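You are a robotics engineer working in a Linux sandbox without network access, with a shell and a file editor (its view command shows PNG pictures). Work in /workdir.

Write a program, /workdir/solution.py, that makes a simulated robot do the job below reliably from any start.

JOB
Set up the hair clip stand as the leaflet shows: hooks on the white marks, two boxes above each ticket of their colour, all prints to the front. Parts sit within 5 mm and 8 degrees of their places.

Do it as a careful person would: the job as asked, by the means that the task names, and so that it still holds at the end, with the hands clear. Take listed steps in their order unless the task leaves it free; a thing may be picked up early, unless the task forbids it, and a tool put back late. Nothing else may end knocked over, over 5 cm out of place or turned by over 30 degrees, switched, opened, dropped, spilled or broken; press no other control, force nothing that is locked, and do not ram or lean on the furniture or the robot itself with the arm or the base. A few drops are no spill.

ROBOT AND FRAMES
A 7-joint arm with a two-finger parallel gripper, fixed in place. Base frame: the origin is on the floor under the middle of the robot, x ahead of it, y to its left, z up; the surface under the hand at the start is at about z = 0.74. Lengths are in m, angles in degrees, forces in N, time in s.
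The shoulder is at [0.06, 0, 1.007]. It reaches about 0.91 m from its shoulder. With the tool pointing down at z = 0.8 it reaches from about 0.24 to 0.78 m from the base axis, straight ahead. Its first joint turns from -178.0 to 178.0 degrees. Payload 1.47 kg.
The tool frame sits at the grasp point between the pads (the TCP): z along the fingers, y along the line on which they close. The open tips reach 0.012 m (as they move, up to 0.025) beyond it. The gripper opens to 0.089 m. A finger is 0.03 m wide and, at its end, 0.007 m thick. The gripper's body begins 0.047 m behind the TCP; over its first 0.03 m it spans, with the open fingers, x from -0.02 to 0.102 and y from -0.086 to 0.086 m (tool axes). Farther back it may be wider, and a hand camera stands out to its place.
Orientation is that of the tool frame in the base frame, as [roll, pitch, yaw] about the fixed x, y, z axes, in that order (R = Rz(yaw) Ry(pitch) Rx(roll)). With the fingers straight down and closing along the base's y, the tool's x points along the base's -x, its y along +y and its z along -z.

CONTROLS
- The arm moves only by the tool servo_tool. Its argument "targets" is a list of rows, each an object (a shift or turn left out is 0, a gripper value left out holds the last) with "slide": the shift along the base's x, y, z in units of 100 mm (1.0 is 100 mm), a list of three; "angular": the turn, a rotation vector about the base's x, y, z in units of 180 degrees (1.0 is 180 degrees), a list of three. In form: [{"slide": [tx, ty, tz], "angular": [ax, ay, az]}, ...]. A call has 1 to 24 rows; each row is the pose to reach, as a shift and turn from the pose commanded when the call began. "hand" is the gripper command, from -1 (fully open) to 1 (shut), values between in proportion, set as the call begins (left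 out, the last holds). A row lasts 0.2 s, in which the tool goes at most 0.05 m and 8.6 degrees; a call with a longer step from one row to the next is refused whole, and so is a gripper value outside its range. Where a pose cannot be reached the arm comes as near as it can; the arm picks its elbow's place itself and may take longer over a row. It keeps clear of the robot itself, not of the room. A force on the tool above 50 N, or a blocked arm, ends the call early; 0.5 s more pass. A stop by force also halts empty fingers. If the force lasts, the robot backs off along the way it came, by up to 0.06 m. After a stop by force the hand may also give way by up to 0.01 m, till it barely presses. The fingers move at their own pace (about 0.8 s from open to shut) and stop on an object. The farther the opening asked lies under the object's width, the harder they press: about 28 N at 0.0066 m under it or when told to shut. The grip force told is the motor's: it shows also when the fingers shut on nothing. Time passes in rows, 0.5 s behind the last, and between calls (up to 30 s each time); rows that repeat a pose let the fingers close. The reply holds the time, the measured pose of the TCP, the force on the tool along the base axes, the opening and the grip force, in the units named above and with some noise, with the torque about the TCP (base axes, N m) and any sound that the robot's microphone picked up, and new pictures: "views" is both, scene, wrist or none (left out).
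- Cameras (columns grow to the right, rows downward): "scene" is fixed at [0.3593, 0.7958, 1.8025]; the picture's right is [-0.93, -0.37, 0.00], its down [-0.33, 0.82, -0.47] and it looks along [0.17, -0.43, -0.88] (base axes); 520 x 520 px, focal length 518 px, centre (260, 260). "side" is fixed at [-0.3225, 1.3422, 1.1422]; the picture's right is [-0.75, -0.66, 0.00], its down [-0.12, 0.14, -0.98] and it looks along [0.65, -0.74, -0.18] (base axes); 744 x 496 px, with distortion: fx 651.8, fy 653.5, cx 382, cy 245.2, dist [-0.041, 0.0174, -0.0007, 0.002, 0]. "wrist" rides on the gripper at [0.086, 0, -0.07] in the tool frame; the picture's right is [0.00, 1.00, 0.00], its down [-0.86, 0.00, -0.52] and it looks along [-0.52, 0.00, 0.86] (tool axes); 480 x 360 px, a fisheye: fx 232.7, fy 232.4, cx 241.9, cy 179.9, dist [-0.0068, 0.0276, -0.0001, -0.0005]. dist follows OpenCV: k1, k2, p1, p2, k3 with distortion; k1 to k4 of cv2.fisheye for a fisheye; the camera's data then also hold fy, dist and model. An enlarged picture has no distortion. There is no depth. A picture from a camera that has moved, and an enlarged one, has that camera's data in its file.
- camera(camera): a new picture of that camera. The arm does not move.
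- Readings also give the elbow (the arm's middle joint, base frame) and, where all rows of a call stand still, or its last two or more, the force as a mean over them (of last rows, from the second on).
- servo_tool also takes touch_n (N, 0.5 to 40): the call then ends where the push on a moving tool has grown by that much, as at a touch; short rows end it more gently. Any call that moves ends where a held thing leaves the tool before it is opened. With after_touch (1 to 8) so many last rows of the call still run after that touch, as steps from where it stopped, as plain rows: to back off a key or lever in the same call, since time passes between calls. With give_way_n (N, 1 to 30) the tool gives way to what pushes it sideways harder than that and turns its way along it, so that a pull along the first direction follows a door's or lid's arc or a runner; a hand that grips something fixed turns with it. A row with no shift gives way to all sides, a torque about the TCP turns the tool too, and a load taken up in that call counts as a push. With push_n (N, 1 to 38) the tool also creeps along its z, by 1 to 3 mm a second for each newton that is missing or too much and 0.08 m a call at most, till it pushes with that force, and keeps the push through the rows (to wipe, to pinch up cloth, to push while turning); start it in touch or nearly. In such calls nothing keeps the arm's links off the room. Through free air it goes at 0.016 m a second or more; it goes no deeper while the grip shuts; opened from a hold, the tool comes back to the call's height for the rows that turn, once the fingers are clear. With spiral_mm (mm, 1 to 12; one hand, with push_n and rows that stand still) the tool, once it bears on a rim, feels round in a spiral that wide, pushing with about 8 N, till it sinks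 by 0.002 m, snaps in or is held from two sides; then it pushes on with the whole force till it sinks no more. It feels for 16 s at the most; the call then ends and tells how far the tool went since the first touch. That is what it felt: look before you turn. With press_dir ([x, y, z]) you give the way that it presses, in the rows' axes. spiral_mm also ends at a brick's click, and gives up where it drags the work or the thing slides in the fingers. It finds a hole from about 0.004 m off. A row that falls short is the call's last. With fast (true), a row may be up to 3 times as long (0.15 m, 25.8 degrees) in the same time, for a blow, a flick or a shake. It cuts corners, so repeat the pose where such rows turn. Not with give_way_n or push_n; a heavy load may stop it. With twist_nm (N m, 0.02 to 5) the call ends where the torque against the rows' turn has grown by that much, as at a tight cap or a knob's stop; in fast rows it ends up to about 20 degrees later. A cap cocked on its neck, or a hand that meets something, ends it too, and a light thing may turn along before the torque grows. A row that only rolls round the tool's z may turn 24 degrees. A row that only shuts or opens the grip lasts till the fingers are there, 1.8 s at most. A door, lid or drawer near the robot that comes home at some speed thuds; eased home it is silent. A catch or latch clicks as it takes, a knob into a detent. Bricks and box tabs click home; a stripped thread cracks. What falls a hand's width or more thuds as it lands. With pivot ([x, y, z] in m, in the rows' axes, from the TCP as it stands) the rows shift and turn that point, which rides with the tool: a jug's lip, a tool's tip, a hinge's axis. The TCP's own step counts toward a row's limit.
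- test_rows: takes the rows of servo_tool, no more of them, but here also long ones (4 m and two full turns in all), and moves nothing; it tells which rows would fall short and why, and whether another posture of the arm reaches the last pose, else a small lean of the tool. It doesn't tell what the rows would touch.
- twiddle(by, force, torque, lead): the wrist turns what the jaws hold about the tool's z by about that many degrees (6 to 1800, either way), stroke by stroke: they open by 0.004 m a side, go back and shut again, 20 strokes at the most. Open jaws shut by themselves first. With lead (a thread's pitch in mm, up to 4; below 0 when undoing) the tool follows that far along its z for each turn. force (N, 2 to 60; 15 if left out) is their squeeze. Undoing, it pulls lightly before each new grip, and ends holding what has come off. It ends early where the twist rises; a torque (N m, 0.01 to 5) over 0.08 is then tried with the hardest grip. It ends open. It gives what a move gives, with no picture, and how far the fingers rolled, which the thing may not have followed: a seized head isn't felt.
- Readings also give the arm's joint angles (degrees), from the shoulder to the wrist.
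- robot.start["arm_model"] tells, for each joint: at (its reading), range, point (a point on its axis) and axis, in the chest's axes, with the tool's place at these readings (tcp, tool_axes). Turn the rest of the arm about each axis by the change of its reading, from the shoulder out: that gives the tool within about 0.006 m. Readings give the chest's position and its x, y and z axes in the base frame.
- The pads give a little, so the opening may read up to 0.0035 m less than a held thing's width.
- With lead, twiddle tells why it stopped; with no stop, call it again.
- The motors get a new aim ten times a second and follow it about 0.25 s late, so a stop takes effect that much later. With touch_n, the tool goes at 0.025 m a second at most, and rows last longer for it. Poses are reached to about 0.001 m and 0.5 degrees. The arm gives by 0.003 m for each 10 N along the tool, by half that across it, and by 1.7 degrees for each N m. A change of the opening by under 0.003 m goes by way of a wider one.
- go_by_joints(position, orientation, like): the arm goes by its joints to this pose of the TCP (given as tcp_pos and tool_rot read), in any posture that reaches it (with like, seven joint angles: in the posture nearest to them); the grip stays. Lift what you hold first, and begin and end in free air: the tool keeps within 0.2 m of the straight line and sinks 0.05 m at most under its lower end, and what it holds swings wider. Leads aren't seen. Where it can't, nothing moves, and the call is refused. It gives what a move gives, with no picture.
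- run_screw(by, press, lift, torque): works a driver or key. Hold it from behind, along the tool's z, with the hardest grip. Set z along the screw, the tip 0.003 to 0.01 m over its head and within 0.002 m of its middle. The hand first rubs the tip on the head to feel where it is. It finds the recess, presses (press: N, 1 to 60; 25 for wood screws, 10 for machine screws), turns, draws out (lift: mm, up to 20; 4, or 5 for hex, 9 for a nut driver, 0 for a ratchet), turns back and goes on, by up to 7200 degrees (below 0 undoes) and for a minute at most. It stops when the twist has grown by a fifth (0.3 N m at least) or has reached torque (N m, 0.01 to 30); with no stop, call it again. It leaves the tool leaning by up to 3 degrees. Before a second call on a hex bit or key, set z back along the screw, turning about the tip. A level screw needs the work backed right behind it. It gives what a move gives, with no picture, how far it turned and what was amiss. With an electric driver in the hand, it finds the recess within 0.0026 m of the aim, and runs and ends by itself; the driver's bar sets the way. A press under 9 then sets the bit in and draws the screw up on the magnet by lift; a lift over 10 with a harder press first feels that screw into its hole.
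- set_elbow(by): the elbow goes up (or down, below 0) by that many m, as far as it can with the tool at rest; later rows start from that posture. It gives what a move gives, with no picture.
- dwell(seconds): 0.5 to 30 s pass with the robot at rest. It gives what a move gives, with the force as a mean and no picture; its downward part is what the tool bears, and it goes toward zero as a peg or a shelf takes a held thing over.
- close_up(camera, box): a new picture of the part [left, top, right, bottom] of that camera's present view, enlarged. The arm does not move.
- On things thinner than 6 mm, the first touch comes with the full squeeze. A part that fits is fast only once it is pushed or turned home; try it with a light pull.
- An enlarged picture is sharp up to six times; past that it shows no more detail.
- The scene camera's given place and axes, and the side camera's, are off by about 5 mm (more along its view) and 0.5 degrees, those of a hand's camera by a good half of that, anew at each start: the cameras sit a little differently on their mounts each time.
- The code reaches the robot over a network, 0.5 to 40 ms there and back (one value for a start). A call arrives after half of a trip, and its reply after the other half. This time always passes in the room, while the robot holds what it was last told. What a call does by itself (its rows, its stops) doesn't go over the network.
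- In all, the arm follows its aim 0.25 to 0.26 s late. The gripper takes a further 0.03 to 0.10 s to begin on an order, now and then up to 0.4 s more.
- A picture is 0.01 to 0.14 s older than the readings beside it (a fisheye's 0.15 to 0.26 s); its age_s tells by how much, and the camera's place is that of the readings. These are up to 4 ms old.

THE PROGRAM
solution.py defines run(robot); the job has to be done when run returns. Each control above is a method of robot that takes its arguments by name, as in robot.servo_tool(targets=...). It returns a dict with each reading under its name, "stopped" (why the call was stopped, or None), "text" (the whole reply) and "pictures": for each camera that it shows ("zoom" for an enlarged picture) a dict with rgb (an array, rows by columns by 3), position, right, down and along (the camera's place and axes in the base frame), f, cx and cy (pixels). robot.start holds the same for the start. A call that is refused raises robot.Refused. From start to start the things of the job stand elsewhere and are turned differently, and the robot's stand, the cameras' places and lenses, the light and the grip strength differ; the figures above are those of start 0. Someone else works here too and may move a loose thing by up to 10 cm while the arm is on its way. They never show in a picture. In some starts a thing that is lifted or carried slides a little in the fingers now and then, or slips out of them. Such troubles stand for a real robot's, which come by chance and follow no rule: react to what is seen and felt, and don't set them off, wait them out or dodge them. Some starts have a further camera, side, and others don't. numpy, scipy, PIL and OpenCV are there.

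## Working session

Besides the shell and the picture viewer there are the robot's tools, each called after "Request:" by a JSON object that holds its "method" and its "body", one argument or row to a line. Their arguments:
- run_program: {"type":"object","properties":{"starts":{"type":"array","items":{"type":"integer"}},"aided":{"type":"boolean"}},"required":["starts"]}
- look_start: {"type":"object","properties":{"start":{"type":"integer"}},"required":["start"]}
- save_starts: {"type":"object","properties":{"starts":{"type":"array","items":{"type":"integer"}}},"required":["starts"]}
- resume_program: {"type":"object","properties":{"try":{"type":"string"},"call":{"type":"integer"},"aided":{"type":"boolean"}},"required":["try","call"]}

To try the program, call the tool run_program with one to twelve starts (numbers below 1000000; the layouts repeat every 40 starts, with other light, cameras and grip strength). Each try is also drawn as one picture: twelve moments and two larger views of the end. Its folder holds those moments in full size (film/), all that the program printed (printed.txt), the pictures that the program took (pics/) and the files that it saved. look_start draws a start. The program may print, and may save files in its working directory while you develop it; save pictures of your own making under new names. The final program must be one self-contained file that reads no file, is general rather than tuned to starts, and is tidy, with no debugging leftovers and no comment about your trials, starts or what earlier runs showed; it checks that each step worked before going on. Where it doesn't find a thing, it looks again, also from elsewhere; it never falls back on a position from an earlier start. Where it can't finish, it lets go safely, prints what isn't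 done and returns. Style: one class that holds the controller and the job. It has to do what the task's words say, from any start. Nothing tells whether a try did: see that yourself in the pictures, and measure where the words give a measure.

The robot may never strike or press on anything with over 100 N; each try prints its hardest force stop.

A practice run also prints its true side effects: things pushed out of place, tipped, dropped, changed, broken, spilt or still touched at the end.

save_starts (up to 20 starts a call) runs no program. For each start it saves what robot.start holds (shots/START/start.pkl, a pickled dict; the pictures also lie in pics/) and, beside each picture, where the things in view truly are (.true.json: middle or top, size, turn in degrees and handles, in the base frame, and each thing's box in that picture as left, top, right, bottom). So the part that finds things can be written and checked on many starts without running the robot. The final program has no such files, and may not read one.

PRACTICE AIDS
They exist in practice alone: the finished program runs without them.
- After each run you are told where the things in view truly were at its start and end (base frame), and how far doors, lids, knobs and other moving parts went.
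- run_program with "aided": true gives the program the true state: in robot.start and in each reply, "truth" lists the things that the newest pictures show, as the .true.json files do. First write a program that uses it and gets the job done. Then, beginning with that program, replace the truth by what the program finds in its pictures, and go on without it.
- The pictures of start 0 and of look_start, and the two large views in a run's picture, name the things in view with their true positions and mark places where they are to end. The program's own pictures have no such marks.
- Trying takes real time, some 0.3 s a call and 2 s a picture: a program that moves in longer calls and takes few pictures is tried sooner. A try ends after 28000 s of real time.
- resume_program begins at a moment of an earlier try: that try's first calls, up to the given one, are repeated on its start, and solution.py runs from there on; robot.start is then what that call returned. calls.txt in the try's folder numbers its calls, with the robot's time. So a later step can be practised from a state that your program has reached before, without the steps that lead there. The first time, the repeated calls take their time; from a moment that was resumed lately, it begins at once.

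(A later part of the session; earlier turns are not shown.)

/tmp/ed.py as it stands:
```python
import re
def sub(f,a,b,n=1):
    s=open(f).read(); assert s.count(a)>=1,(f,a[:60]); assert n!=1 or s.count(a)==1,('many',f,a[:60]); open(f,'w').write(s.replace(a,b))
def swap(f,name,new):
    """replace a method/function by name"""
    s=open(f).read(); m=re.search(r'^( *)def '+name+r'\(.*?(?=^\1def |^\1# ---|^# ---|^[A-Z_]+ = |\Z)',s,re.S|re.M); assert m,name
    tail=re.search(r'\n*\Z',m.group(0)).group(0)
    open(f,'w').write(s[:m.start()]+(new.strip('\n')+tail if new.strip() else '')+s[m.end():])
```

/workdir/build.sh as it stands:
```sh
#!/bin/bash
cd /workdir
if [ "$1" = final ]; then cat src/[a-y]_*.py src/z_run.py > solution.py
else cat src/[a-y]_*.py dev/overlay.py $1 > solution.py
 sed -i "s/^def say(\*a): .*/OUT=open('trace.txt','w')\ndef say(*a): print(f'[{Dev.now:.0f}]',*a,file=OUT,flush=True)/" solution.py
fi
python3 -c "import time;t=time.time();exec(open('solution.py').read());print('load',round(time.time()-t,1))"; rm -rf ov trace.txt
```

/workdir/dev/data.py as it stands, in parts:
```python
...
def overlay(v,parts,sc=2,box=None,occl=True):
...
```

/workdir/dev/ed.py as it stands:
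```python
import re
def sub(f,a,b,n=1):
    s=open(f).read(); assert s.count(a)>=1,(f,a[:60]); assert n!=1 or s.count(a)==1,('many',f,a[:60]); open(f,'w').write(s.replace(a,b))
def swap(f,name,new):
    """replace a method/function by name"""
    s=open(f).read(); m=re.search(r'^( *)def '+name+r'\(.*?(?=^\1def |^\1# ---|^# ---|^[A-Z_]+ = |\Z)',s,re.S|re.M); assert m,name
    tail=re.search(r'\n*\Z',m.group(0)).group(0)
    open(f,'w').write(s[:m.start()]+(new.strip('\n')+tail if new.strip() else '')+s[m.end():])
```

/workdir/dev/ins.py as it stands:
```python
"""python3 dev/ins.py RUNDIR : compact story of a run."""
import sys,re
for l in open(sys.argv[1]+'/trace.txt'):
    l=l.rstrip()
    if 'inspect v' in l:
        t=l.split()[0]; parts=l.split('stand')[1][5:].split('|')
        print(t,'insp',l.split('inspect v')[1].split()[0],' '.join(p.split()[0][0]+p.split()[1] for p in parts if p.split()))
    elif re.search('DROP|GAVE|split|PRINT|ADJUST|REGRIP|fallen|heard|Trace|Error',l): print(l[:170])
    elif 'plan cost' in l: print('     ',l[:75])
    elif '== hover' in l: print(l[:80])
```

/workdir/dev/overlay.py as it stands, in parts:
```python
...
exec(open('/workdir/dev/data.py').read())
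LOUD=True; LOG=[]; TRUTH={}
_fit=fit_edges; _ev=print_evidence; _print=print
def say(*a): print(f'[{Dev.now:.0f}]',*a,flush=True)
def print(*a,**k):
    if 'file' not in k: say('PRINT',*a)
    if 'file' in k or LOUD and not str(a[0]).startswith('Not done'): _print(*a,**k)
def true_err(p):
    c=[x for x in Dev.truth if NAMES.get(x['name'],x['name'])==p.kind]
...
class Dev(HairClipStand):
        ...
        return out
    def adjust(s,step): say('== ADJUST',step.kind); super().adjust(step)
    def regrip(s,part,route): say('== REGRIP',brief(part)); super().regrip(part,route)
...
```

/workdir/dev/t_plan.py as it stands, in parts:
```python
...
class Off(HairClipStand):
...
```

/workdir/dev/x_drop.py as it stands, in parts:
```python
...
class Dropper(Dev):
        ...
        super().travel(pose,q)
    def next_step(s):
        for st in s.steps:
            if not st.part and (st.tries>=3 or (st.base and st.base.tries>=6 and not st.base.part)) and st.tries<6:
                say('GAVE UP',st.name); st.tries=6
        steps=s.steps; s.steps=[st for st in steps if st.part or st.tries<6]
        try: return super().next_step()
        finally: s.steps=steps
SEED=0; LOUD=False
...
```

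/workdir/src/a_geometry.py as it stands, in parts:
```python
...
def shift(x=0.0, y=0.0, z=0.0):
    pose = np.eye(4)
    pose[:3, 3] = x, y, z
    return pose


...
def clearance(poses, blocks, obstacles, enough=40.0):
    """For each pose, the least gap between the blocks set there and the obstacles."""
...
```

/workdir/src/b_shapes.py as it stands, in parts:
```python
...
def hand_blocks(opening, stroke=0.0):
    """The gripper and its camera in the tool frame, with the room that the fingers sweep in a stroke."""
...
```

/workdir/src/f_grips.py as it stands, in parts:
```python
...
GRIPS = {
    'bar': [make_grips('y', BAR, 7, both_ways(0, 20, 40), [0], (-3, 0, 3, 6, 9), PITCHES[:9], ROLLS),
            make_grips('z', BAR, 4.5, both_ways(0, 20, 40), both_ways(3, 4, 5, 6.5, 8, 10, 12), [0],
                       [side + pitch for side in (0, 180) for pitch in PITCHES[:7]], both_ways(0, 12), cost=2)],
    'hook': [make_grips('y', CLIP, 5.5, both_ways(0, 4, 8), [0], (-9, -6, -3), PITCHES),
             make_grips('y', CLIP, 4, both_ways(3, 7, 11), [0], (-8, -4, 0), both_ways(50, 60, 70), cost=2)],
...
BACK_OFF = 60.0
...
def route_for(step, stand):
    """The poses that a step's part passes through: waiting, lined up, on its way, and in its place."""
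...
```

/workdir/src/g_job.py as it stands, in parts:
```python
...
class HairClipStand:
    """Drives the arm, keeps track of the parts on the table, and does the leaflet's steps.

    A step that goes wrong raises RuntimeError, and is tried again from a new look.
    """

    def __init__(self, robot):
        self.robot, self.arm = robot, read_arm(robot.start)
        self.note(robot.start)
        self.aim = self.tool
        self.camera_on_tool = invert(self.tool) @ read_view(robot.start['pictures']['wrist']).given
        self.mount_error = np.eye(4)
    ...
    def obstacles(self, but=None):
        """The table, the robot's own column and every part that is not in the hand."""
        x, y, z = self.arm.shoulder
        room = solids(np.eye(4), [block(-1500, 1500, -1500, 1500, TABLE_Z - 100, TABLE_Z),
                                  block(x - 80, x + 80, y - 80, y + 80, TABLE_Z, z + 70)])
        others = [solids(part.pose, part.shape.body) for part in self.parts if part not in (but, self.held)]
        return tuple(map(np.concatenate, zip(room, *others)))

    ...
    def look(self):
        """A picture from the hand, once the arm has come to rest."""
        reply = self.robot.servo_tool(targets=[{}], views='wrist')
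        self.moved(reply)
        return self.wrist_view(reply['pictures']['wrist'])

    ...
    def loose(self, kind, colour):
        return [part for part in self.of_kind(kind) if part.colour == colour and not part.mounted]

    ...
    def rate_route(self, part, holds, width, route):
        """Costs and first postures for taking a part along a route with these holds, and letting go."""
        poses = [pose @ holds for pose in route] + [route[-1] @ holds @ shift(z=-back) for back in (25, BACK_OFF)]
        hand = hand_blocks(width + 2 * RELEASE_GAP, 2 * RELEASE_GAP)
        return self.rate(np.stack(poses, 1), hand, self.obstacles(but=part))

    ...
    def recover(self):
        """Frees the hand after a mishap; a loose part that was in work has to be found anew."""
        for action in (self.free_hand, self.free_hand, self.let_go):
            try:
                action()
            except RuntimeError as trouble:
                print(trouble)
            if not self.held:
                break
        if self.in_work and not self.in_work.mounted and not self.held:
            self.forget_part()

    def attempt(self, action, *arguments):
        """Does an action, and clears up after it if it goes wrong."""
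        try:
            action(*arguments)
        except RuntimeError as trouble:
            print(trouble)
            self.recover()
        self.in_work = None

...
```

```bash
cd /workdir; python3 - <<'E'
exec(open('dev/ed.py').read())
f='src/g_job.py'
sub(f,"""                action()
            except RuntimeError as trouble:""","""                action()
            except Exception as trouble:""")
sub(f,"""            action(*arguments)
        except RuntimeError as trouble:""","""            action(*arguments)
        except Exception as trouble:""")
sub(f,"A step that goes wrong raises RuntimeError, and is tried again from a new look.","A step that goes wrong raises an error, and is tried again from a new look.")
sub('dev/overlay.py',"""    if 'file' not in k: say('PRINT',*a)
""","""    if 'file' not in k: say('PRINT',*a)
    if a and isinstance(a[0],Exception) and not isinstance(a[0],RuntimeError): say('BUG',''.join(traceback.format_exception(a[0]))); _print('BUG')
""")
E
sed -n 120,220p src/e_find.py; ./build.sh final
```

```text
    ticks = np.arange(-1200, 1201, 10.0)
    grid = np.dstack(np.meshgrid(ticks, ticks, [TABLE_Z], indexing='ij'))
    green = colour_evidence(views, grid, [('table', True)])['table', True] > 0.3
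    green = large_patches(cv2.erode(green.astype(np.uint8), np.ones((3, 3))) > 0, 100)
    return grid[green], 10 * cv2.distanceTransform(green.astype(np.uint8), cv2.DIST_L2, 5)[green]


def on_table(points, corners, margin):
    """Which points lie over the table, at least the margin in from its edge."""
    inward = unit(np.roll(corners, -1, axis=0) - corners)[:, ::-1] * [-1, 1]
    return (points[..., :2] @ inward.T - (corners * inward).sum(1) > margin).all(-1)


def bodies_of(parts):
    """The parts' collision blocks as obstacles."""
    return tuple(map(np.concatenate, zip(*[solids(part.pose, part.shape.body) for part in parts])))


def colour_support(views, part, parts):
    """The share of a box's visible top and sides that has its colour, or that colour's shades."""
    rim = [(x, y, z) for y in (-5, 5) for x, z in
           [(x, 72.3) for x in range(-24, 25, 6)] + [(x, z) for x in (-28.3, 28.3) for z in range(6, 70, 10)]]
    points, shares = apply(part.pose, rim), []
    for view in views:
        seen = in_sight(view, points, parts)
        if seen.any():
            coloured = sum(view.colours[colour] for colour in (part.colour, 'brown', 'red'))
            shares += list(sample(coloured, project(view, points[seen])[None])[0])
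    return np.mean(shares) if shares else 0.0


def patch(x0, x1, y, z0, z1):
    return np.array(list(itertools.product(np.linspace(x0, x1, 35), [y], np.linspace(z0, z1, 9))))


def face_pixels(view, part, points, parts):
    """The pixels of points on a part's front or back, if the view shows most of them and not at a graze."""
    points = apply(part.pose, points)
    seen = in_sight(view, points, parts) & (np.abs(unit(view.camera[:3, 3] - points) @ part.pose[:3, 1]) > 0.3)
    return project(view, points[seen])[None] if seen.mean() > 0.5 else None


def saturation(view, pixels):
    colours = np.log(sample(view.rgb, pixels)[0] + 4.0)
    return np.ptp(colours, axis=1).mean()


def print_evidence(views, part, parts):
    """Above zero where the views show a part's print on the front of its model, below where on the back.

    A box has a pale window under its title on its front only, and the sign is coloured on its front only.
    """
    evidence = 0.0
    for view, side in itertools.product(views, (-1, 1)):
        if part.kind == 'box':
            window, title = (face_pixels(view, part, patch(-21, 21, 8.3 * side, *zone), parts)
                             for zone in ((41, 54), (59, 70)))
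            if window is not None and title is not None:
                evidence -= side * (0.72 - saturation(view, window) / saturation(view, title))
        elif part.kind == 'sign':
            face = face_pixels(view, part, patch(-120, 120, 2.3 * side, 25, 58), parts)
            if face is not None:
                evidence -= side * (saturation(view, face) - 0.45)
    return evidence


def apart(a, b, distance=22):
    return np.linalg.norm(middle_of(a) - middle_of(b)) > distance


HOLDERS = {'bar': 'bar holder', 'hook': 'hook holder', 'box': 'carton', 'sign': 'sign holder'}
STOCK = {'bar': Counter([None]), 'hook': Counter([None] * 3), 'box': Counter(BOX_COLOURS * 2), 'sign': Counter([None])}

# How parts stand in or beside their holders, and how they can be set down, the best way first;
# a hook that is let go 25 degrees off a face tips onto it.
RESTS = {'bar': [shift(z=13)], 'box': [shift(z=4)], 'sign': [shift(z=4)],
         'hook': [shift(z=z) @ turn('x', tilt) for z, tilt in ((49, 0), (38, 17), (29, 12), (29, -5))]}
SET_DOWN = {'bar': [np.eye(4)], 'box': [np.eye(4)], 'sign': [],
            'hook': [turn('x', 10) @ turn('y', roll) for roll in (0, 25, -25, 90, -90, 115, -115)] + [turn('x', -90)]}
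SYMMETRIES = {'bar': [np.eye(4)] + [turn(axis, 180) for axis in 'xyz']}

# What close pictures show of a part that is really there: the share of its edges, and that plus its colour score.
SURE = {'bar': (0.67, 1.05), 'hook': (0.63, 1.3), 'box': (0.62, 1.3), 'sign': (0.78, 1.3)}

# Arcs from which the table is surveyed: radius and height.
SWEEPS = ((440, 400), (360, 460), (500, 380), (440, 400))

# How far off a part may be, along and about three axes.
LEVEL = [5, 5, 0.02, 0.005, 0.005, 3]
STANDING = [5, 5, 1.5, 0.2, 0.2, 3]
LOOSE = [4, 4, 4, 6, 6, 4]
TUMBLED = [5, 5, 5, 8, 8, 8]
MOUNTED = {'bar': [2, 0.02, 0.3, 0.02, 0.2, 0.02], 'hook': [3, 1, 1.5, 3, 0.5, 0.5], 'box': [1.5, 3, 1.5, 1.5, 1.5, 3],
           'sign': [2, 0.5, 0.3, 1, 0.2, 0.2]}
HELD = {'bar': [3, 0.1, 5, 0.1, 3, 0.1], 'hook': [0.3, 0.1, 5, 0.1, 0.2, 0.1], 'box': [0.3, 0.1, 5, 0.1, 0.2, 0.1],
        'sign': [0.02, 0.1, 0.02, 0.1, 0.02, 0.1]}
SLIPPED = dict.fromkeys(HELD, [8, 0.1, 10, 0.1, 10, 0.1]) | {'sign': [0.5, 0.1, 10, 0.1, 10, 0.1]}
DROPS = {'bar': (0, 5, 10), 'hook': (0, 5, 10), 'box': (0, 5, 10, 15, 20, 25), 'sign': (0,)}
WIDE_REACHES = (12, 9, 7, 5, 3, 2, 1.5, 1, 1)


load 1.3
```

Request:
{"method": "run_program", "body": {
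  "starts": [3,6,8,9]
}}

```text
start 3: the program ran to its end; ended at 524 s after 371 calls; force stops 0; side effects: none; picture: runs/022_start3/film.png
truly, at the start (base frame, m): peg stand middle [0.518, 0.161, 0.85], turned -89.0 degrees; hook bar middle [0.448, 0.647, 0.751], turned 5.0 degrees; header sign middle [0.518, -0.266, 0.775], turned -166.0 degrees; bar hook middle [0.369, 0.433, 0.773], turned -12.0 degrees; hair clip box middle [0.395, -0.093, 0.794], turned -86.0 degrees; hair clip box middle [0.527, -0.085, 0.794], turned -86.0 degrees; bar hook middle [0.422, 0.421, 0.773], turned -12.0 degrees; hair clip box middle [0.351, -0.096, 0.794], turned -86.0 degrees; hair clip box middle [0.483, -0.087, 0.794], turned -86.0 degrees; bar hook middle [0.47, 0.392, 0.752], turned 0.0 degrees; hair clip box middle [0.439, -0.09, 0.794], turned -86.0 degrees; hair clip box middle [0.571, -0.082, 0.794], turned -86.0 degrees; hook holder middle [0.429, 0.451, 0.762], turned -12.0 degrees; slotted carton middle [0.461, -0.089, 0.756], turned -86.0 degrees
truly, at the end (base frame, m): peg stand middle [0.518, 0.161, 0.85], turned -89.0 degrees; hook bar middle [0.548, 0.162, 0.901], turned 91.0 degrees; header sign middle [0.573, 0.163, 0.971], turned -89.0 degrees; bar hook middle [0.507, 0.162, 0.898], turned -89.0 degrees; hair clip box middle [0.508, 0.246, 0.853], turned -89.0 degrees; hair clip box middle [0.485, 0.246, 0.854], turned -89.0 degrees; bar hook middle [0.506, 0.246, 0.898], turned -89.0 degrees; hair clip box middle [0.486, 0.162, 0.854], turned -89.0 degrees; hair clip box middle [0.509, 0.162, 0.853], turned -89.0 degrees; bar hook middle [0.509, 0.076, 0.898], turned -89.0 degrees; hair clip box middle [0.489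, 0.076, 0.854], turned -89.0 degrees; hair clip box middle [0.512, 0.076, 0.853], turned -89.0 degrees; slotted carton middle [0.461, -0.089, 0.756], turned -86.0 degrees

start 6: the program ran to its end; ended at 661 s after 443 calls; force stops 0; side effects: none; picture: runs/022_start6/film.png
truly, at the start (base frame, m): peg stand middle [0.563, 0.162, 0.85], turned 67.0 degrees; hook bar middle [0.43, 0.71, 0.751], turned 8.0 degrees; header sign middle [0.584, -0.247, 0.775], turned 158.0 degrees; bar hook middle [0.428, 0.422, 0.773], turned 9.0 degrees; hair clip box middle [0.386, -0.072, 0.794], turned -105.0 degrees; hair clip box middle [0.514, -0.106, 0.794], turned -105.0 degrees; bar hook middle [0.482, 0.431, 0.773], turned 9.0 degrees; hair clip box middle [0.344, -0.061, 0.794], turned -105.0 degrees; hair clip box middle [0.471, -0.095, 0.794], turned -105.0 degrees; bar hook middle [0.537, 0.439, 0.773], turned 9.0 degrees; hair clip box middle [0.429, -0.084, 0.794], turned -105.0 degrees; hair clip box middle [0.557, -0.118, 0.794], turned -105.0 degrees; hook holder middle [0.477, 0.461, 0.762], turned 9.0 degrees
truly, at the end (base frame, m): peg stand middle [0.563, 0.162, 0.85], turned 67.0 degrees; hook bar middle [0.535, 0.174, 0.901], turned -113.0 degrees; header sign middle [0.511, 0.184, 0.971], turned 67.0 degrees; bar hook middle [0.539, 0.079, 0.898], turned 67.0 degrees; hair clip box middle [0.536, 0.08, 0.853], turned 68.0 degrees; hair clip box middle [0.559, 0.07, 0.854], turned 67.0 degrees; bar hook middle [0.605, 0.236, 0.898], turned 67.0 degrees; hair clip box middle [0.591, 0.149, 0.854], turned 67.0 degrees; hair clip box middle [0.57, 0.158, 0.853], turned 67.0 degrees; bar hook middle [0.572, 0.157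, 0.898], turned 67.0 degrees; hair clip box middle [0.624, 0.228, 0.854], turned 67.0 degrees; hair clip box middle [0.603, 0.236, 0.853], turned 67.0 degrees; slotted carton middle [0.449, -0.089, 0.756], turned -105.0 degrees
the bar is not where it was
the hook slipped out of the fingers

start 8: the program ran to its end; ended at 573 s after 398 calls; force stops 0; side effects: none; picture: runs/022_start8/film.png
truly, at the start (base frame, m): peg stand middle [0.515, 0.204, 0.85], turned -6.0 degrees; hook bar middle [0.437, 0.687, 0.751], turned 0.0 degrees; header sign middle [0.445, -0.236, 0.775], turned -165.0 degrees; bar hook middle [0.41, 0.474, 0.773], turned -9.0 degrees; hair clip box middle [0.465, -0.015, 0.794], turned -98.0 degrees; hair clip box middle [0.595, -0.035, 0.794], turned -98.0 degrees; bar hook middle [0.464, 0.465, 0.773], turned -9.0 degrees; hair clip box middle [0.421, -0.009, 0.794], turned -98.0 degrees; hair clip box middle [0.552, -0.028, 0.794], turned -98.0 degrees; bar hook middle [0.518, 0.456, 0.773], turned -9.0 degrees; hair clip box middle [0.508, -0.022, 0.794], turned -98.0 degrees; hair clip box middle [0.639, -0.041, 0.794], turned -98.0 degrees; hook holder middle [0.469, 0.495, 0.762], turned -9.0 degrees; bar holder middle [0.456, 0.59, 0.745], turned 0.0 degrees
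truly, at the end (base frame, m): peg stand middle [0.515, 0.204, 0.85], turned -6.0 degrees; hook bar middle [0.519, 0.233, 0.901], turned -6.0 degrees; header sign middle [0.522, 0.259, 0.971], turned -6.0 degrees; bar hook middle [0.515, 0.193, 0.898], turned -6.0 degrees; hair clip box middle [0.428, 0.181, 0.854], turned -6.0 degrees; hair clip box middle [0.43, 0.204, 0.853], turned -6.0 degrees; bar hook middle [0.43, 0.202, 0.898], turned -6.0 degrees; hair clip box middle [0.516, 0.196, 0.853], turned -6.0 degrees; hair clip box middle [0.514, 0.173, 0.854], turned -6.0 degrees; bar hook middle [0.6, 0.184, 0.898], turned -6.0 degrees; hair clip box middle [0.598, 0.163, 0.854], turned -6.0 degrees; hair clip box middle [0.6, 0.187, 0.853], turned -6.0 degrees; slotted carton middle [0.53, -0.025, 0.756], turned -98.0 degrees
the hook slipped out of the fingers

start 9: the program ran to its end; ended at 1206 s after 561 calls; force stops 0; side effects: none; picture: runs/022_start9/film.png
truly, at the start (base frame, m): peg stand middle [0.674, 0.137, 0.85], turned -172.0 degrees; hook bar middle [0.359, 0.347, 0.751], turned -86.0 degrees; header sign middle [0.642, -0.24, 0.775], turned 179.0 degrees; bar hook middle [0.49, 0.379, 0.773], turned 3.0 degrees; hair clip box middle [0.551, -0.077, 0.794], turned -101.0 degrees; hair clip box middle [0.68, -0.103, 0.794], turned -101.0 degrees; bar hook middle [0.544, 0.382, 0.773], turned 3.0 degrees; hair clip box middle [0.508, -0.069, 0.794], turned -101.0 degrees; hair clip box middle [0.637, -0.094, 0.794], turned -101.0 degrees; bar hook middle [0.619, 0.347, 0.752], turned -1.0 degrees; hair clip box middle [0.594, -0.086, 0.794], turned -101.0 degrees; hair clip box middle [0.724, -0.111,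 0.794], turned -101.0 degrees
truly, at the end (base frame, m): peg stand middle [0.674, 0.137, 0.85], turned -172.0 degrees; hook bar middle [0.679, 0.108, 0.901], turned -172.0 degrees; header sign middle [0.642, -0.24, 0.775], turned 179.0 degrees; bar hook middle [0.589, 0.136, 0.898], turned -172.0 degrees; hair clip box middle [0.4, -0.251, 0.79], turned 0.0 degrees; hair clip box middle [0.42, 0.061, 0.79], turned 0.0 degrees; bar hook middle [0.757, 0.16, 0.898], turned -172.0 degrees; hair clip box middle [0.507, -0.069, 0.794], turned -101.0 degrees; hair clip box middle [0.672, 0.144, 0.853], turned -172.0 degrees; bar hook middle [0.672, 0.147, 0.898], turned -172.0 degrees; hair clip box middle [0.594, -0.086, 0.794], turned -101.0 degrees; hair clip box middle [0.723, -0.111, 0.794], turned -101.0 degrees; slotted carton middle [0.615, -0.09, 0.756], turned -101.0 degrees; hook holder middle [0.543, 0.413, 0.762], turned 2.0 degrees; leaflet middle [0.799, 0.53, 0.873], turned -97.0 degrees
the bar is not on the stand
the box is not where it was
the box is not where it was
the box is not where it was
the box is not where it was
the box is not where it was
the box is not where it was
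Not done: the rear pink box is not in its place.
Not done: the rear orange box is not in its place.
Not done: the front purple box is not in its place.
Not done: the front pink box is not in its place.
Not done: the front orange box is not in its place.
Not done: the sign is not in its place.
```

View /workdir/runs/022_start9/film.png

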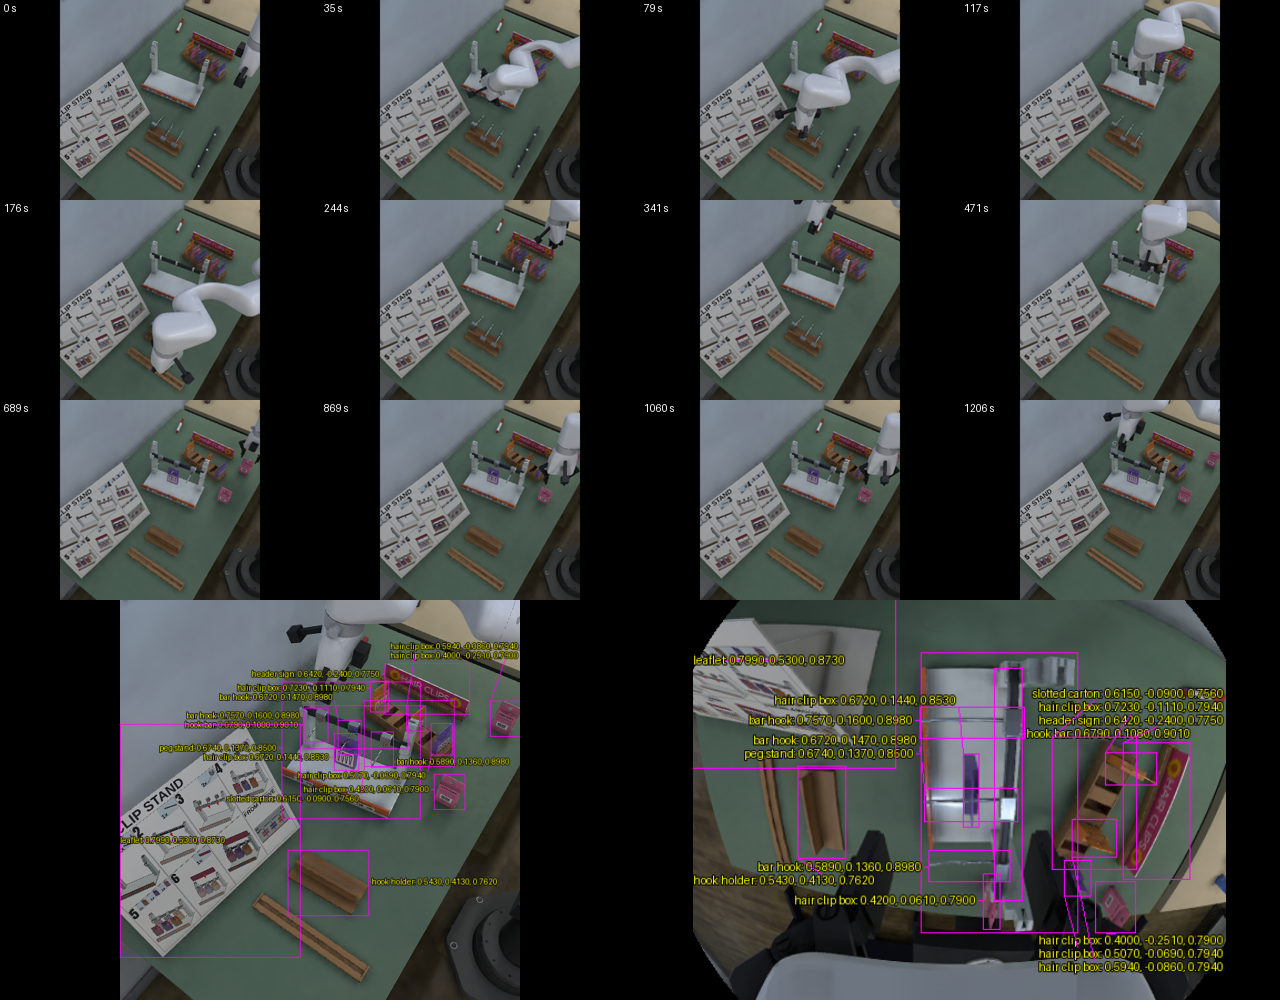

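```bash
cd /workdir; ls runs/022_start9 runs/022_start9/pics | head -20; ls runs/022_start9/pics | wc -l; head -5 runs/022_start9/calls.txt; cat dev/env.py dev/base.py dev/mont.py
```

```text
runs/022_start9:
calls.txt
film
film.png
pics
printed.txt
solution.py

runs/022_start9/pics:
000_scene.json
000_scene.png
000_side.json
000_side.png
000_wrist.json
000_wrist.png
002_wrist.json
002_wrist.png
005_wrist.json
005_wrist.png
007_wrist.json
408
1 3.5 s go_by_joints
2 4.2 s servo_tool
3 5.5 s go_by_joints
4 6.2 s servo_tool
5 7.5 s go_by_joints
import glob,time
for _f in sorted(glob.glob('/workdir/src/[a-y]_*.py')): exec(compile(open(_f).read(),_f,'exec'))
exec(open('/workdir/dev/data.py').read())
import numpy as np, cv2, pickle, os, time
from scipy.spatial.transform import Rotation as Rot
def Rz(a): return Rot.from_euler('z',a,degrees=True).as_matrix()
def Ry(a): return Rot.from_euler('y',a,degrees=True).as_matrix()
def Rx(a): return Rot.from_euler('x',a,degrees=True).as_matrix()
DOWN=np.diag([-1.,1,-1])
class X:
    def __init__(s,robot):
        s.r=robot; s.take(robot.start); s.log=[]
        s.truth=robot.start.get('truth')
    def take(s,r):
        s.last=r
        if 'tcp_pos' in r:
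            s.p=np.array(r['tcp_pos']); s.R=Rot.from_euler('xyz',r['tool_rot'],degrees=True).as_matrix(); s.st=r
        return r
    def split(s,R):
        M=R@DOWN.T
        z=M[:,2]; ax=np.cross([0,0,1],z); n=np.linalg.norm(ax)
        T=Rot.from_rotvec(ax/max(n,1e-9)*np.arctan2(n,z[2])).as_matrix()
        Y=T.T@M
        return np.degrees(np.arctan2(Y[1,0],Y[0,0])),Rot.from_matrix(T).as_rotvec()
    def go(s,p,R=None,step=0.04,**kw):
        R=s.R if R is None else R
        p=np.array(p,float)
        a0,t0=s.split(s.R); a1,t1=s.split(R)
        rad=lambda p:np.degrees(np.arctan2(p[1],p[0]-0.06))
        j7=s.st['joint angles'][6]
        d=(a1-a0+180)%360-180
        d=min((d,d-360,d+360),key=lambda d:max(abs(j7-d+rad(p)-rad(s.p))-185,0)*100+abs(d))
        p0=s.p.copy()
        n=max(1,int(np.ceil(max(np.linalg.norm(p-p0)/step,np.hypot(d,np.degrees(np.linalg.norm(t1-t0)))/7.5))))
        W=[(p0+(p-p0)*k/n,Rot.from_rotvec(t0+(t1-t0)*k/n).as_matrix()@Rz(a0+d*k/n)@DOWN) for k in range(1,n+1)]
        for i in range(0,n,22):
            rows=[dict(slide=list((q-s.p)*10),angular=list(Rot.from_matrix(Q@s.R.T).as_rotvec()/np.pi)) for q,Q in W[i:i+22]]
            r=s.take(s.r.servo_tool(targets=rows,**kw))
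            if r['stopped']: print('STOP',r['text']); break
        print('go',np.round(p,4),'err',np.round((s.p-p)*1000,1),np.round(np.degrees(Rot.from_matrix(s.R@R.T).as_rotvec()),2),r['joint angles'])
        return r
    def zoom_fixed(s,tag,cam,P,half):
        c=s.r.start['pictures'][cam]; d=np.array(P)-c['position']; z=d@c['along']
        u=c['cx']+c['f']*(d@c['right'])/z; v=c['cy']+c['f']*(d@c['down'])/z; h=c['f']*half/z
        r=s.r.close_up(camera=cam,box=[float(x) for x in (u-h,v-h*.7,u+h,v+h*.7)]); s.keep(tag,r['pictures']['zoom'])
    def grip(s,h):
        return s.take(s.r.servo_tool(targets=[{}],hand=h))
    def keep(s,tag,pic):
        s.log.append(dict(tag=tag,pic=pic,p=s.p.copy(),R=s.R.copy(),opening=s.st['opening']))
    def shot(s,tag):
        r=s.r.camera(camera='wrist'); s.w=r['pictures']['wrist']; s.keep(tag,s.w); return r
    def zoom(s,tag,box):
        r=s.r.close_up(camera='wrist',box=[float(b) for b in box]); s.keep(tag,r['pictures']['zoom']); return r
    def zoom_at(s,tag,P,half):
        c=s.R.T@(np.array(P)-s.p)-np.array([0.086,0,-0.07])
        x,y,z=c[1],-0.8556*c[0]-0.5177*c[2],-0.5177*c[0]+0.8556*c[2]
        rr=np.hypot(x,y); th=np.arctan2(rr,z); u=242+232.7*th*x/max(rr,1e-9); v=180+232.5*th*y/max(rr,1e-9)
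        h=max(40,232*half/np.linalg.norm(c))
        return s.zoom(tag,[max(0,u-h),max(0,v-h*.75),min(480,u+h),min(360,v+h*.75)])
    def view(s,P,az,tilt,dist):
        """camera looks at P; az: yaw of the way it looks; tilt: from straight down"""
        R=Rz(az)@Ry(-(tilt-31.2))@DOWN
        along=R@np.array([-0.5177,0,0.8556])
        return np.array(P)-along*dist-R@np.array([0.086,0,-0.07]),R
    def save(s,name): pickle.dump(s.log,open(name,'wb'))
import sys,pickle,cv2,numpy as np
def mont(ims,cols,out,w=None):
    H=max(i.shape[0] for i in ims); W=max(i.shape[1] for i in ims)
    ims=[cv2.copyMakeBorder(i,0,H-i.shape[0],0,W-i.shape[1],0) for i in ims]
    while len(ims)%cols: ims.append(ims[0]*0)
    M=np.vstack([np.hstack(ims[i:i+cols]) for i in range(0,len(ims),cols)])
    if w: M=cv2.resize(M,(w,int(M.shape[0]*w/M.shape[1])),interpolation=cv2.INTER_AREA)
    cv2.imwrite(out,M)
if __name__=='__main__':
    log=pickle.load(open(sys.argv[1],'rb')); a,b=int(sys.argv[2]),int(sys.argv[3]); cols=int(sys.argv[4]) if len(sys.argv)>4 else 4
    ims=[]
    for i,e in list(enumerate(log))[a:b]:
        im=e['pic']['rgb'][:,:,::-1].copy(); cv2.putText(im,f"{i} {e['tag']}",(3,14),0,0.5,(0,255,255),1); ims.append(im)
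    mont(ims,cols,'v/m.png')
```

```bash
cd /workdir; cat dev/data.py; python3 - <<'E'
exec(open('dev/ed.py').read())
sub('dev/overlay.py',"""    def adjust(s,step):""","""    def next_step(s):
        st=super().next_step()
        if st and st.tries>=MAXTRIES: say('GAVE UP',st.name); return None
        return st
    def adjust(s,step):""")
sub('dev/overlay.py',"LOUD=True;","LOUD=True; MAXTRIES=3;")
sub('dev/x_drop.py',"SEED=0;","MAXTRIES=9; SEED=0;")
E
./build.sh
```

```text
import pickle,glob,json,sys
sys.path.insert(0,'/workdir'); sys.path.insert(0,'/workdir/dev')
from mont import mont
from layouts import things
def truth_of(s,log):
    T=[]
    for x in [x for r in log for x in r.get('truth',[])]+things(s%40):
        if not any(y['name']==x['name'] and y['centre']==x['centre'] for y in T): T.append(x)
    return T
def surveys():
    for f in sorted(glob.glob('/workdir/runs/01[01]_start*/survey.pkl'),key=lambda f:int(f.split('start')[1].split('/')[0])):
        s=int(f.split('start')[1].split('/')[0]); log=pickle.load(open(f,'rb')); yield s,log,truth_of(s,log)
def tool_of(r):
    T=shift(*np.multiply(r['tcp_pos'],1000)); T[:3,:3]=Rotation.from_euler('xyz',r['tool_rot'],degrees=True).as_matrix(); return T
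def view_of(r):
    v=read_view(r['pictures']['wrist']); v.tool=tool_of(r); v.opening=r['opening']*1000; return v
NAMES={'peg stand':'stand','hook bar':'bar','header sign':'sign','bar hook':'hook','hair clip box':'box','slotted carton':'carton'}
def true_parts(T):
    out=[]
    for x in T:
        k=NAMES.get(x['name'],x['name'])
        if k not in SHAPES: continue
        m=SHAPES[k].middle if k!='hook' else np.array([0,-40.5,-15])
        out.append(new_part(k,shift(*np.multiply(x['centre'],1000))@turn('z',x['yaw'])@turn('x',x['tilt'])@shift(*-m)))
    return out
def overlay(v,parts,sc=2,box=None,occl=True):
    h,w=v.rgb.shape[:2]; x0,y0,x1,y1=box or (0,0,w,h)
    im=cv2.resize((255*(v.rgb[y0:y1,x0:x1,::-1]/255)**.75).astype(np.uint8),None,fx=sc,fy=sc,interpolation=cv2.INTER_CUBIC)
    for p in parts:
        P=outline(v,p)[0]
        if occl: P=P[in_sight(v,P,parts)]
        for u in project(v,P)-[x0,y0]:
            if np.abs(u).max()<3000: cv2.circle(im,tuple(((u+.5)*sc*8-4).astype(int)),8,(0,0,255) if p.kind!='box' else (0,255,255),-1,cv2.LINE_AA,3)
    return im
def brief(p):
    e=Rotation.from_matrix(p.pose[:3,:3]).as_euler('xyz',degrees=True)
    return f"{p.kind}{'/'+p.colour if p.colour else ''} {np.round(middle_of(p),1)} {np.round(e,1)} s={getattr(p,'support',0):.2f}/{getattr(p,'seen',0)}"
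np.set_printoptions(precision=2,suppress=True,linewidth=200)
def load_run(d):
    L=pickle.load(open(f'/workdir/runs/{d}/log.pkl','rb'))
    for v in L['views']: v.rgb=cv2.imdecode(v.rgb,1)
    return L
def fits_of(L,n):
    return [e for e in L['log'] if n in e[1]]
def show_fit(L,n,k=0,sc=1,box=None,plain=False):
    v=L['views'][n]; es=fits_of(L,n)
    if plain or not es: return overlay(v,[],sc,box)
    e=es[k]; v.camera=e[4][e[1].index(n)]
    return overlay(v,[new_part(*p) for p in e[2]],sc,box)
load 1.5
```

Request:
{"method": "run_program", "body": {
  "starts": [9,11],
  "aided": true
}}

```text
start 9: the program ran to its end; ended at 992 s after 448 calls; force stops 0; side effects: none; picture: runs/023_start9/film.png
truly, at the start (base frame, m): peg stand middle [0.674, 0.137, 0.85], turned -172.0 degrees; hook bar middle [0.359, 0.347, 0.751], turned -86.0 degrees; header sign middle [0.642, -0.24, 0.775], turned 179.0 degrees; bar hook middle [0.49, 0.379, 0.773], turned 3.0 degrees; hair clip box middle [0.551, -0.077, 0.794], turned -101.0 degrees; hair clip box middle [0.68, -0.103, 0.794], turned -101.0 degrees; bar hook middle [0.544, 0.382, 0.773], turned 3.0 degrees; hair clip box middle [0.508, -0.069, 0.794], turned -101.0 degrees; hair clip box middle [0.637, -0.094, 0.794], turned -101.0 degrees; bar hook middle [0.619, 0.347, 0.752], turned -1.0 degrees; hair clip box middle [0.594, -0.086, 0.794], turned -101.0 degrees; hair clip box middle [0.724, -0.111, 0.794], turned -101.0 degrees
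truly, at the end (base frame, m): peg stand middle [0.674, 0.137, 0.85], turned -172.0 degrees; hook bar middle [0.678, 0.108, 0.901], turned 8.0 degrees; header sign middle [0.642, -0.24, 0.775], turned 179.0 degrees; bar hook middle [0.588, 0.136, 0.899], turned -172.0 degrees; hair clip box middle [0.42, 0.061, 0.79], turned 0.0 degrees; hair clip box middle [0.41, -0.26, 0.79], turned 0.0 degrees; bar hook middle [0.757, 0.16, 0.898], turned -172.0 degrees; hair clip box middle [0.508, -0.069, 0.794], turned -101.0 degrees; hair clip box middle [0.673, 0.143, 0.853], turned -172.0 degrees; bar hook middle [0.673, 0.148, 0.898], turned -172.0 degrees; hair clip box middle [0.594, -0.086, 0.794], turned -101.0 degrees; hair clip box middle [0.723, -0.111, 0.794], turned -101.0 degrees; slotted carton middle [0.616, -0.09, 0.756], turned -101.0 degrees; hook holder middle [0.543, 0.411, 0.762], turned 3.0 degrees
the box is not where it was
the box could not be set right
the box could not be set right
DONE 992s b1 h1 h1 h1 b1 b3 b0 b0 b0 b0 s0

start 11: the program ran to its end; ended at 549 s after 373 calls; force stops 0; side effects: none; picture: runs/023_start11/film.png
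truly, at the start (base frame, m): peg stand middle [0.495, 0.279, 0.85], turned -91.0 degrees; hook bar middle [0.406, 0.749, 0.751], turned -158.0 degrees; header sign middle [0.52, -0.136, 0.775], turned -176.0 degrees; bar hook middle [0.378, 0.511, 0.773], turned 9.0 degrees; hair clip box middle [0.464, 0.036, 0.794], turned -117.0 degrees; hair clip box middle [0.581, -0.024, 0.794], turned -117.0 degrees; bar hook middle [0.432, 0.519, 0.773], turned 9.0 degrees; hair clip box middle [0.424, 0.056, 0.794], turned -117.0 degrees; hair clip box middle [0.542, -0.004, 0.794], turned -117.0 degrees; bar hook middle [0.487, 0.527, 0.773], turned 9.0 degrees; hair clip box middle [0.503, 0.016, 0.794], turned -117.0 degrees; hair clip box middle [0.62, -0.044, 0.794], turned -117.0 degrees; slotted carton middle [0.522, 0.006, 0.756], turned -117.0 degrees; sign holder middle [0.52, -0.136, 0.75], turned 4.0 degrees
truly, at the end (base frame, m): peg stand middle [0.495, 0.279, 0.85], turned -91.0 degrees; hook bar middle [0.524, 0.278, 0.901], turned -91.0 degrees; header sign middle [0.549, 0.279, 0.971], turned -91.0 degrees; bar hook middle [0.486, 0.365, 0.898], turned -91.0 degrees; hair clip box middle [0.488, 0.365, 0.853], turned -92.0 degrees; hair clip box middle [0.464, 0.366, 0.854], turned -91.0 degrees; bar hook middle [0.484, 0.28, 0.898], turned -91.0 degrees; hair clip box middle [0.487, 0.28, 0.853], turned -91.0 degrees; hair clip box middle [0.462, 0.28, 0.854], turned -91.0 degrees; bar hook middle [0.482, 0.195, 0.898], turned -91.0 degrees; hair clip box middle [0.461, 0.195, 0.854], turned -91.0 degrees; hair clip box middle [0.484, 0.195, 0.853], turned -91.0 degrees; slotted carton middle [0.522, 0.006, 0.756], turned -117.0 degrees
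DONE 549s b1 h1 h1 h1 b1 b1 b1 b1 b1 b1 s1
```

```bash
cd /workdir; python3 dev/ins.py runs/023_start9 | cut -c1-150; grep -n "" runs/023_start9/trace.txt | sed -n '/box\/pink/,$p' | grep -v "way margin" | sed -n '1,12p' | cut -c1-200
```

```text
[84] == hover bar [358.5 347.8 752.3] [ 0.   0.1 93.5] s=0.73/660 call 45
      [96] plan cost 0.8 [-0.  0. 20.] [ 0.  0. -1.] [ 49.   9.   0. 130.  -0.  4
[131] insp 25 b-0.3
[131] == hover hook [618.6 347.9 754.6] [16.2 -0.3 -0.9] s=0.85/332 call 80
      [141] plan cost 4.3 [-0.  0. 14.] [ 0.  0. -1.] [  -0.   46.   40.   84.  -
[170] insp 37 b-0.3 h0.2
[170] == hover hook [544.2 382.8 775.7] [-0.1 -0.1  2.5] s=0.71/359 call 107
      [179] plan cost 5.1 [-1.  0. 14.] [-0.17  0.   -0.98] [  39.   50.    0.   
[204] insp 47 b-0.3 h0.1 h-0.6
[204] == hover hook [489.3 380.2 775.3] [-0.6  1.   2.8] s=0.78/307 call 134
      [213] plan cost 4.8 [-0.  0. 14.] [ 0.  0. -1.] [  44.   32.    0.   90.   
[244] insp 57 b-0.3 h0.1 h-0.5 h-0.0
[244] == hover box/purple [637.7 -93.3 794.4] [  -0.    -0.  -100.8] s=0.73/357 
      [249] plan cost 1.3 [-0. -3. 67.] [ 0.  0. -1.] [-9. 27.  0. 97.  0. 56.  2
[282] insp 67 b-0.3 h-0.0 h-0.7 h-0.0 b1.6
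[282] == REGRIP box/pink [551.2 -76.4 794.4] [  -0.    -0.  -100.8] s=0.64/373
[282] == hover box/pink [551.2 -76.4 794.4] [  -0.    -0.  -100.8] s=0.64/373 ca
      [316] plan cost 1.2 [-0.  3. 67.] [ 0.  0. -1.] [ -9.  12.   0. 118.   0.  
[348] == REGRIP box/pink [ 679.4 -101.8  794.4] [ -0.   -0.  -97.9] s=0.65/200
[348] == hover box/pink [ 679.4 -101.8  794.4] [ -0.   -0.  -97.9] s=0.65/200 ca
      [384] plan cost 1.2 [-0.  3. 67.] [ 0.  0. -1.] [-9. 36.  0. 82.  0. 62. -1
[418] == REGRIP box/pink [419.5  61.8 794.6] [ 0.1 -0.2 -0.4] s=0.72/514
[418] == hover box/pink [419.5  61.8 794.6] [ 0.1 -0.2 -0.4] s=0.72/514 call 243
[455] PRINT the box is not where it was
[467] insp 83 b-0.3 h0.1 h-0.7 h0.1 b1.4
[482] == REGRIP box/pink [ 409.8 -257.8  792.1] [-0.4 -0.1  0.3] s=0.68/558
[482] == hover box/pink [ 409.8 -257.8  792.1] [-0.4 -0.1  0.3] s=0.68/558 call 
      [518] plan cost 1.2 [-0.  3. 67.] [ 0.  0. -1.] [-36.   1.   0. 134.  -0.  
[542] == REGRIP box/pink [ 410.5 -259.7  791.2] [ 0.1 -0.1  0.1] s=0.74/522
[542] == hover box/pink [ 410.5 -259.7  791.2] [ 0.1 -0.1  0.1] s=0.74/522 call 
      [578] plan cost 1.2 [-0.  3. 67.] [ 0.  0. -1.] [-36.   1.   0. 133.   0.  
[604] == REGRIP box/pink [ 410.9 -260.7  794.8] [-0.1  0.4  0.5] s=0.65/522
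[604] == hover box/pink [ 410.9 -260.7  794.8] [-0.1  0.4  0.5] s=0.65/522 call 
      [639] plan cost 1.2 [-0.  3. 67.] [ 0.  0. -1.] [-36.   1.   0. 132.  -0.  
[663] == REGRIP box/pink [ 410.5 -259.9  791.7] [ 0.3  0.1 -0.2] s=0.69/522
[663] == hover box/pink [ 410.5 -259.9  791.7] [ 0.3  0.1 -0.2] s=0.69/522 call 
      [698] plan cost 1.2 [-0.  3. 67.] [ 0.  0. -1.] [-36.   2.   0. 133.   0.  
[714] PRINT the box could not be set right
[728] insp 107 b-0.3 h0.0 h-0.7 h-0.0 b1.4
[740] == REGRIP box/pink [ 410.8 -259.6  793. ] [-0.2  0.1 -0. ] s=0.67/536
[740] == hover box/pink [ 410.8 -259.6  793. ] [-0.2  0.1 -0. ] s=0.67/536 call 
      [776] plan cost 1.2 [-0.  3. 67.] [ 0.  0. -1.] [-36.   1.   0. 133.  -0.  
[805] == REGRIP box/pink [ 410.1 -258.9  791.5] [ 0.2  0.  -0. ] s=0.73/522
[805] == hover box/pink [ 410.1 -258.9  791.5] [ 0.2  0.  -0. ] s=0.73/522 call 
      [841] plan cost 1.2 [-0.  3. 67.] [ 0.  0. -1.] [-36.   1.   0. 133.   0.  
[866] == REGRIP box/pink [ 410.8 -260.6  790.8] [ 0.2 -0.2 -0.2] s=0.71/522
[866] == hover box/pink [ 410.8 -260.6  790.8] [ 0.2 -0.2 -0.2] s=0.71/522 call 
      [901] plan cost 1.2 [-0.  3. 67.] [ 0.  0. -1.] [-36.   2.   0. 133.   0.  
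[926] == REGRIP box/pink [ 409.7 -260.   791.6] [-0.1 -0.   0.3] s=0.69/522
[926] == hover box/pink [ 409.7 -260.   791.6] [-0.1 -0.   0.3] s=0.69/522 call 
      [961] plan cost 1.2 [-0.  3. 67.] [ 0.  0. -1.] [-36.   1.   0. 133.  -0.  
[978] PRINT the box could not be set right
[992] insp 131 b-0.3 h0.2 h-0.5 h0.1 b1.7
[992] GAVE UP rear pink box
[992] PRINT Not done: the rear pink box is not in its place.
[992] PRINT Not done: the rear orange box is not in its place.
[992] PRINT Not done: the front purple box is not in its place.
[992] PRINT Not done: the front pink box is not in its place.
[992] PRINT Not done: the front orange box is not in its place.
[992] PRINT Not done: the sign is not in its place.
12:[53] found box/pink [551.1 -77.1 794.3] [  -0.    -1.3 -100.6] s=0.64/381 c=0.80 v 10 ERR [0.1 0.1 0.3] y-101 t0
13:[53] found box/pink [ 679.7 -101.9  796.7] [  -1.9   -0.6 -100.9] s=0.66/380 c=0.76 v 10 ERR [-1.  -0.6  2.7] y-101 t0
14:[53] found box/purple [637.5 -93.6 795.2] [  -0.7   -0.8 -100.8] s=0.66/403 c=0.84 v 10 ERR [-0.5  0.4  1.2] y-101 t0
15:[53] found box/purple [507.9 -68.5 794.3] [   0.7   -0.5 -100.8] s=0.77/442 c=0.67 v 10 ERR [-0.5 -0.2  0.3] y-101 t0
16:[53] found box/orange [593.9 -84.8 794.3] [  -0.3    0.2 -100.7] s=0.78/383 c=0.88 v 10 ERR [-1.2 -0.3  0.3] y-101 t0
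17:[53] found box/orange [ 723.5 -110.5  795.1] [  -0.2   -1.1 -100.5] s=0.85/189 c=0.63 v 10 ERR [-0.4 -0.6  1.1] y-101 t0
18:[53]   fit box/pink [551.2 -76.4 794.4] [  -0.    -0.  -100.8] s=0.64/373 d [-1.8  0.  -0. ] [-0.  -0.  -0.3] v [10, 11, 12] ERR [-0.6  0.1  0.4] y-101 t0
19:[53]   fit box/pink [ 680.9 -101.9  794.4] [   0.   -0. -101.] s=0.64/387 d [-0.8  2.8  0. ] [ 0.  -0.  -0.1] v [10, 11, 12] ERR [-1.3  0.7  0.4] y-101 t0
20:[53]   print box 0.19
21:[53]   fit box/purple [637.7 -93.3 794.4] [  -0.    -0.  -100.8] s=0.73/357 d [-1.   0.7  0. ] [-0.  -0.   0.1] v [10, 11, 12] ERR [-0.8  0.6  0.4] y-101 t0
22:[53]   print box 0.16
23:[53]   fit box/purple [507.6 -68.2 794.4] [   0.    -0.  -100.9] s=0.73/441 d [-0.7 -1.   0. ] [ 0.  -0.  -0.1] v [10, 11, 12] ERR [-0.7 -0.5  0.4] y-101 t0
```

```bash
cd /workdir; cat layouts.py | cut -c1-200 | head -30; cat > /tmp/a.py <<'E'
exec(open('/workdir/dev/t_plan.py').read())
J=Off('023_start9',5)
print(J.arm.shoulder,J.arm.limits, J.arm.points)
print([ (s.name,getattr(s,'x',None)) for s in J.steps])
for k in (4,5,6):
    st=J.steps[k]; route=route_for(st,J.stand); part=J.loose('box',st.colour)[0]
    print(np.round([r[:3,3] for r in route]))
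    for g in GRIPS['box']:
        c,q=J.rate_route(part,g.holds,g.width,route)
        poses=np.stack([p@g.holds for p in route]+[route[-1]@g.holds@shift(z=-b) for b in (25,BACK_OFF)],1)
        gaps=clearance(poses.reshape(-1,4,4),hand_blocks(g.width+8,8),J.obstacles(but=part),8).reshape(poses.shape[:2]).min(1)
        w=np.linalg.norm(poses[:,:,:3,3]-150*poses[:,:,:3,2]-J.arm.shoulder,axis=-1).max(1)
        ok=gaps>1.2
        print(k,len(c),'clear',ok.sum(),'ok',np.isfinite(c).sum(),'min wrist',np.sort(w[ok])[:5])
E
python3 /tmp/a.py
```

```text
import json,glob,pickle,numpy as np
def things(s):
    out=[]
    for c in ['scene','side','wrist']:
        try: t=json.load(open(f'shots/{s}/pics/000_{c}.true.json'))['things']
        except FileNotFoundError: continue
        for x in t:
            if not any(y['name']==x['name'] and y['centre']==x['centre'] for y in out): out.append(x)
    return out
if __name__=='__main__':
  for s in range(40):
    st=pickle.load(open(f'shots/{s}/start.pkl','rb'))
    print('==',s,list(st['pictures']),'tcp',st['tcp_pos'],st['tool_rot'],'chest',st['chest position'],'cam',st['pictures']['scene']['position'])
    T=sorted(things(s),key=lambda x:(x['name'],x['centre'][0]))
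    bx=[x for x in T if x['name']=='hair clip box']
    for x in T:
        if x['name']!='hair clip box': print('   ',x['name'],x['centre'],x['size'],x['yaw'],x['tilt'])
    print('    boxes',len(bx),bx[0]['centre'],bx[-1]['centre'],[b['yaw'] for b in bx],bx[0]['size'])
[  59.9    0.1 1007.1] [[-175.  175.]
 [-116.  118.]
 [-175.  175.]
 [  -3.  181.]
 [-175.  175.]
 [ -95.  178.]
 [-175.  175.]] [[  59.9    0.1 1007.1]
 [  59.9    0.1 1007.1]
 [  -1.6 -122.5 1266. ]
 [  37.7  -95.5 1288.1]
 [ 310.6  120.  1337.3]
 [ 310.6  120.  1337.3]
 [ 368.   169.8 1240.3]]
[('bar', None), ('hook over the purple ticket', 0.0), ('hook over the pink ticket', -85.0), ('hook over the orange ticket', 85.0), ('rear purple box', None), ('rear pink box', None), ('rear orange box', None), ('front purple box', None), ('front pink box', None), ('front orange box', None), ('sign', None)]
[[661. 233. 819.]
 [665. 204. 819.]
 [666. 196. 819.]
 [667. 185. 814.]
 [673. 146. 809.]
 [673. 146. 805.]]
4 776 clear 0 ok 0 min wrist []
4 256 clear 0 ok 0 min wrist []
[[745. 245. 819.]
 [749. 215. 819.]
 [750. 208. 819.]
 [751. 197. 815.]
 [757. 158. 810.]
 [757. 158. 805.]]
5 776 clear 59 ok 0 min wrist [723.72 723.72 724.   724.   724.24]
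5 256 clear 0 ok 0 min wrist []
[[576. 222. 819.]
 [581. 192. 819.]
 [582. 184. 819.]
 [583. 173. 814.]
 [589. 134. 809.]
 [589. 134. 805.]]
6 776 clear 228 ok 228 min wrist [557.36 557.36 557.73 557.73 558.04]
6 256 clear 28 ok 28 min wrist [622.07 622.07 623.05 623.05 623.72]
```

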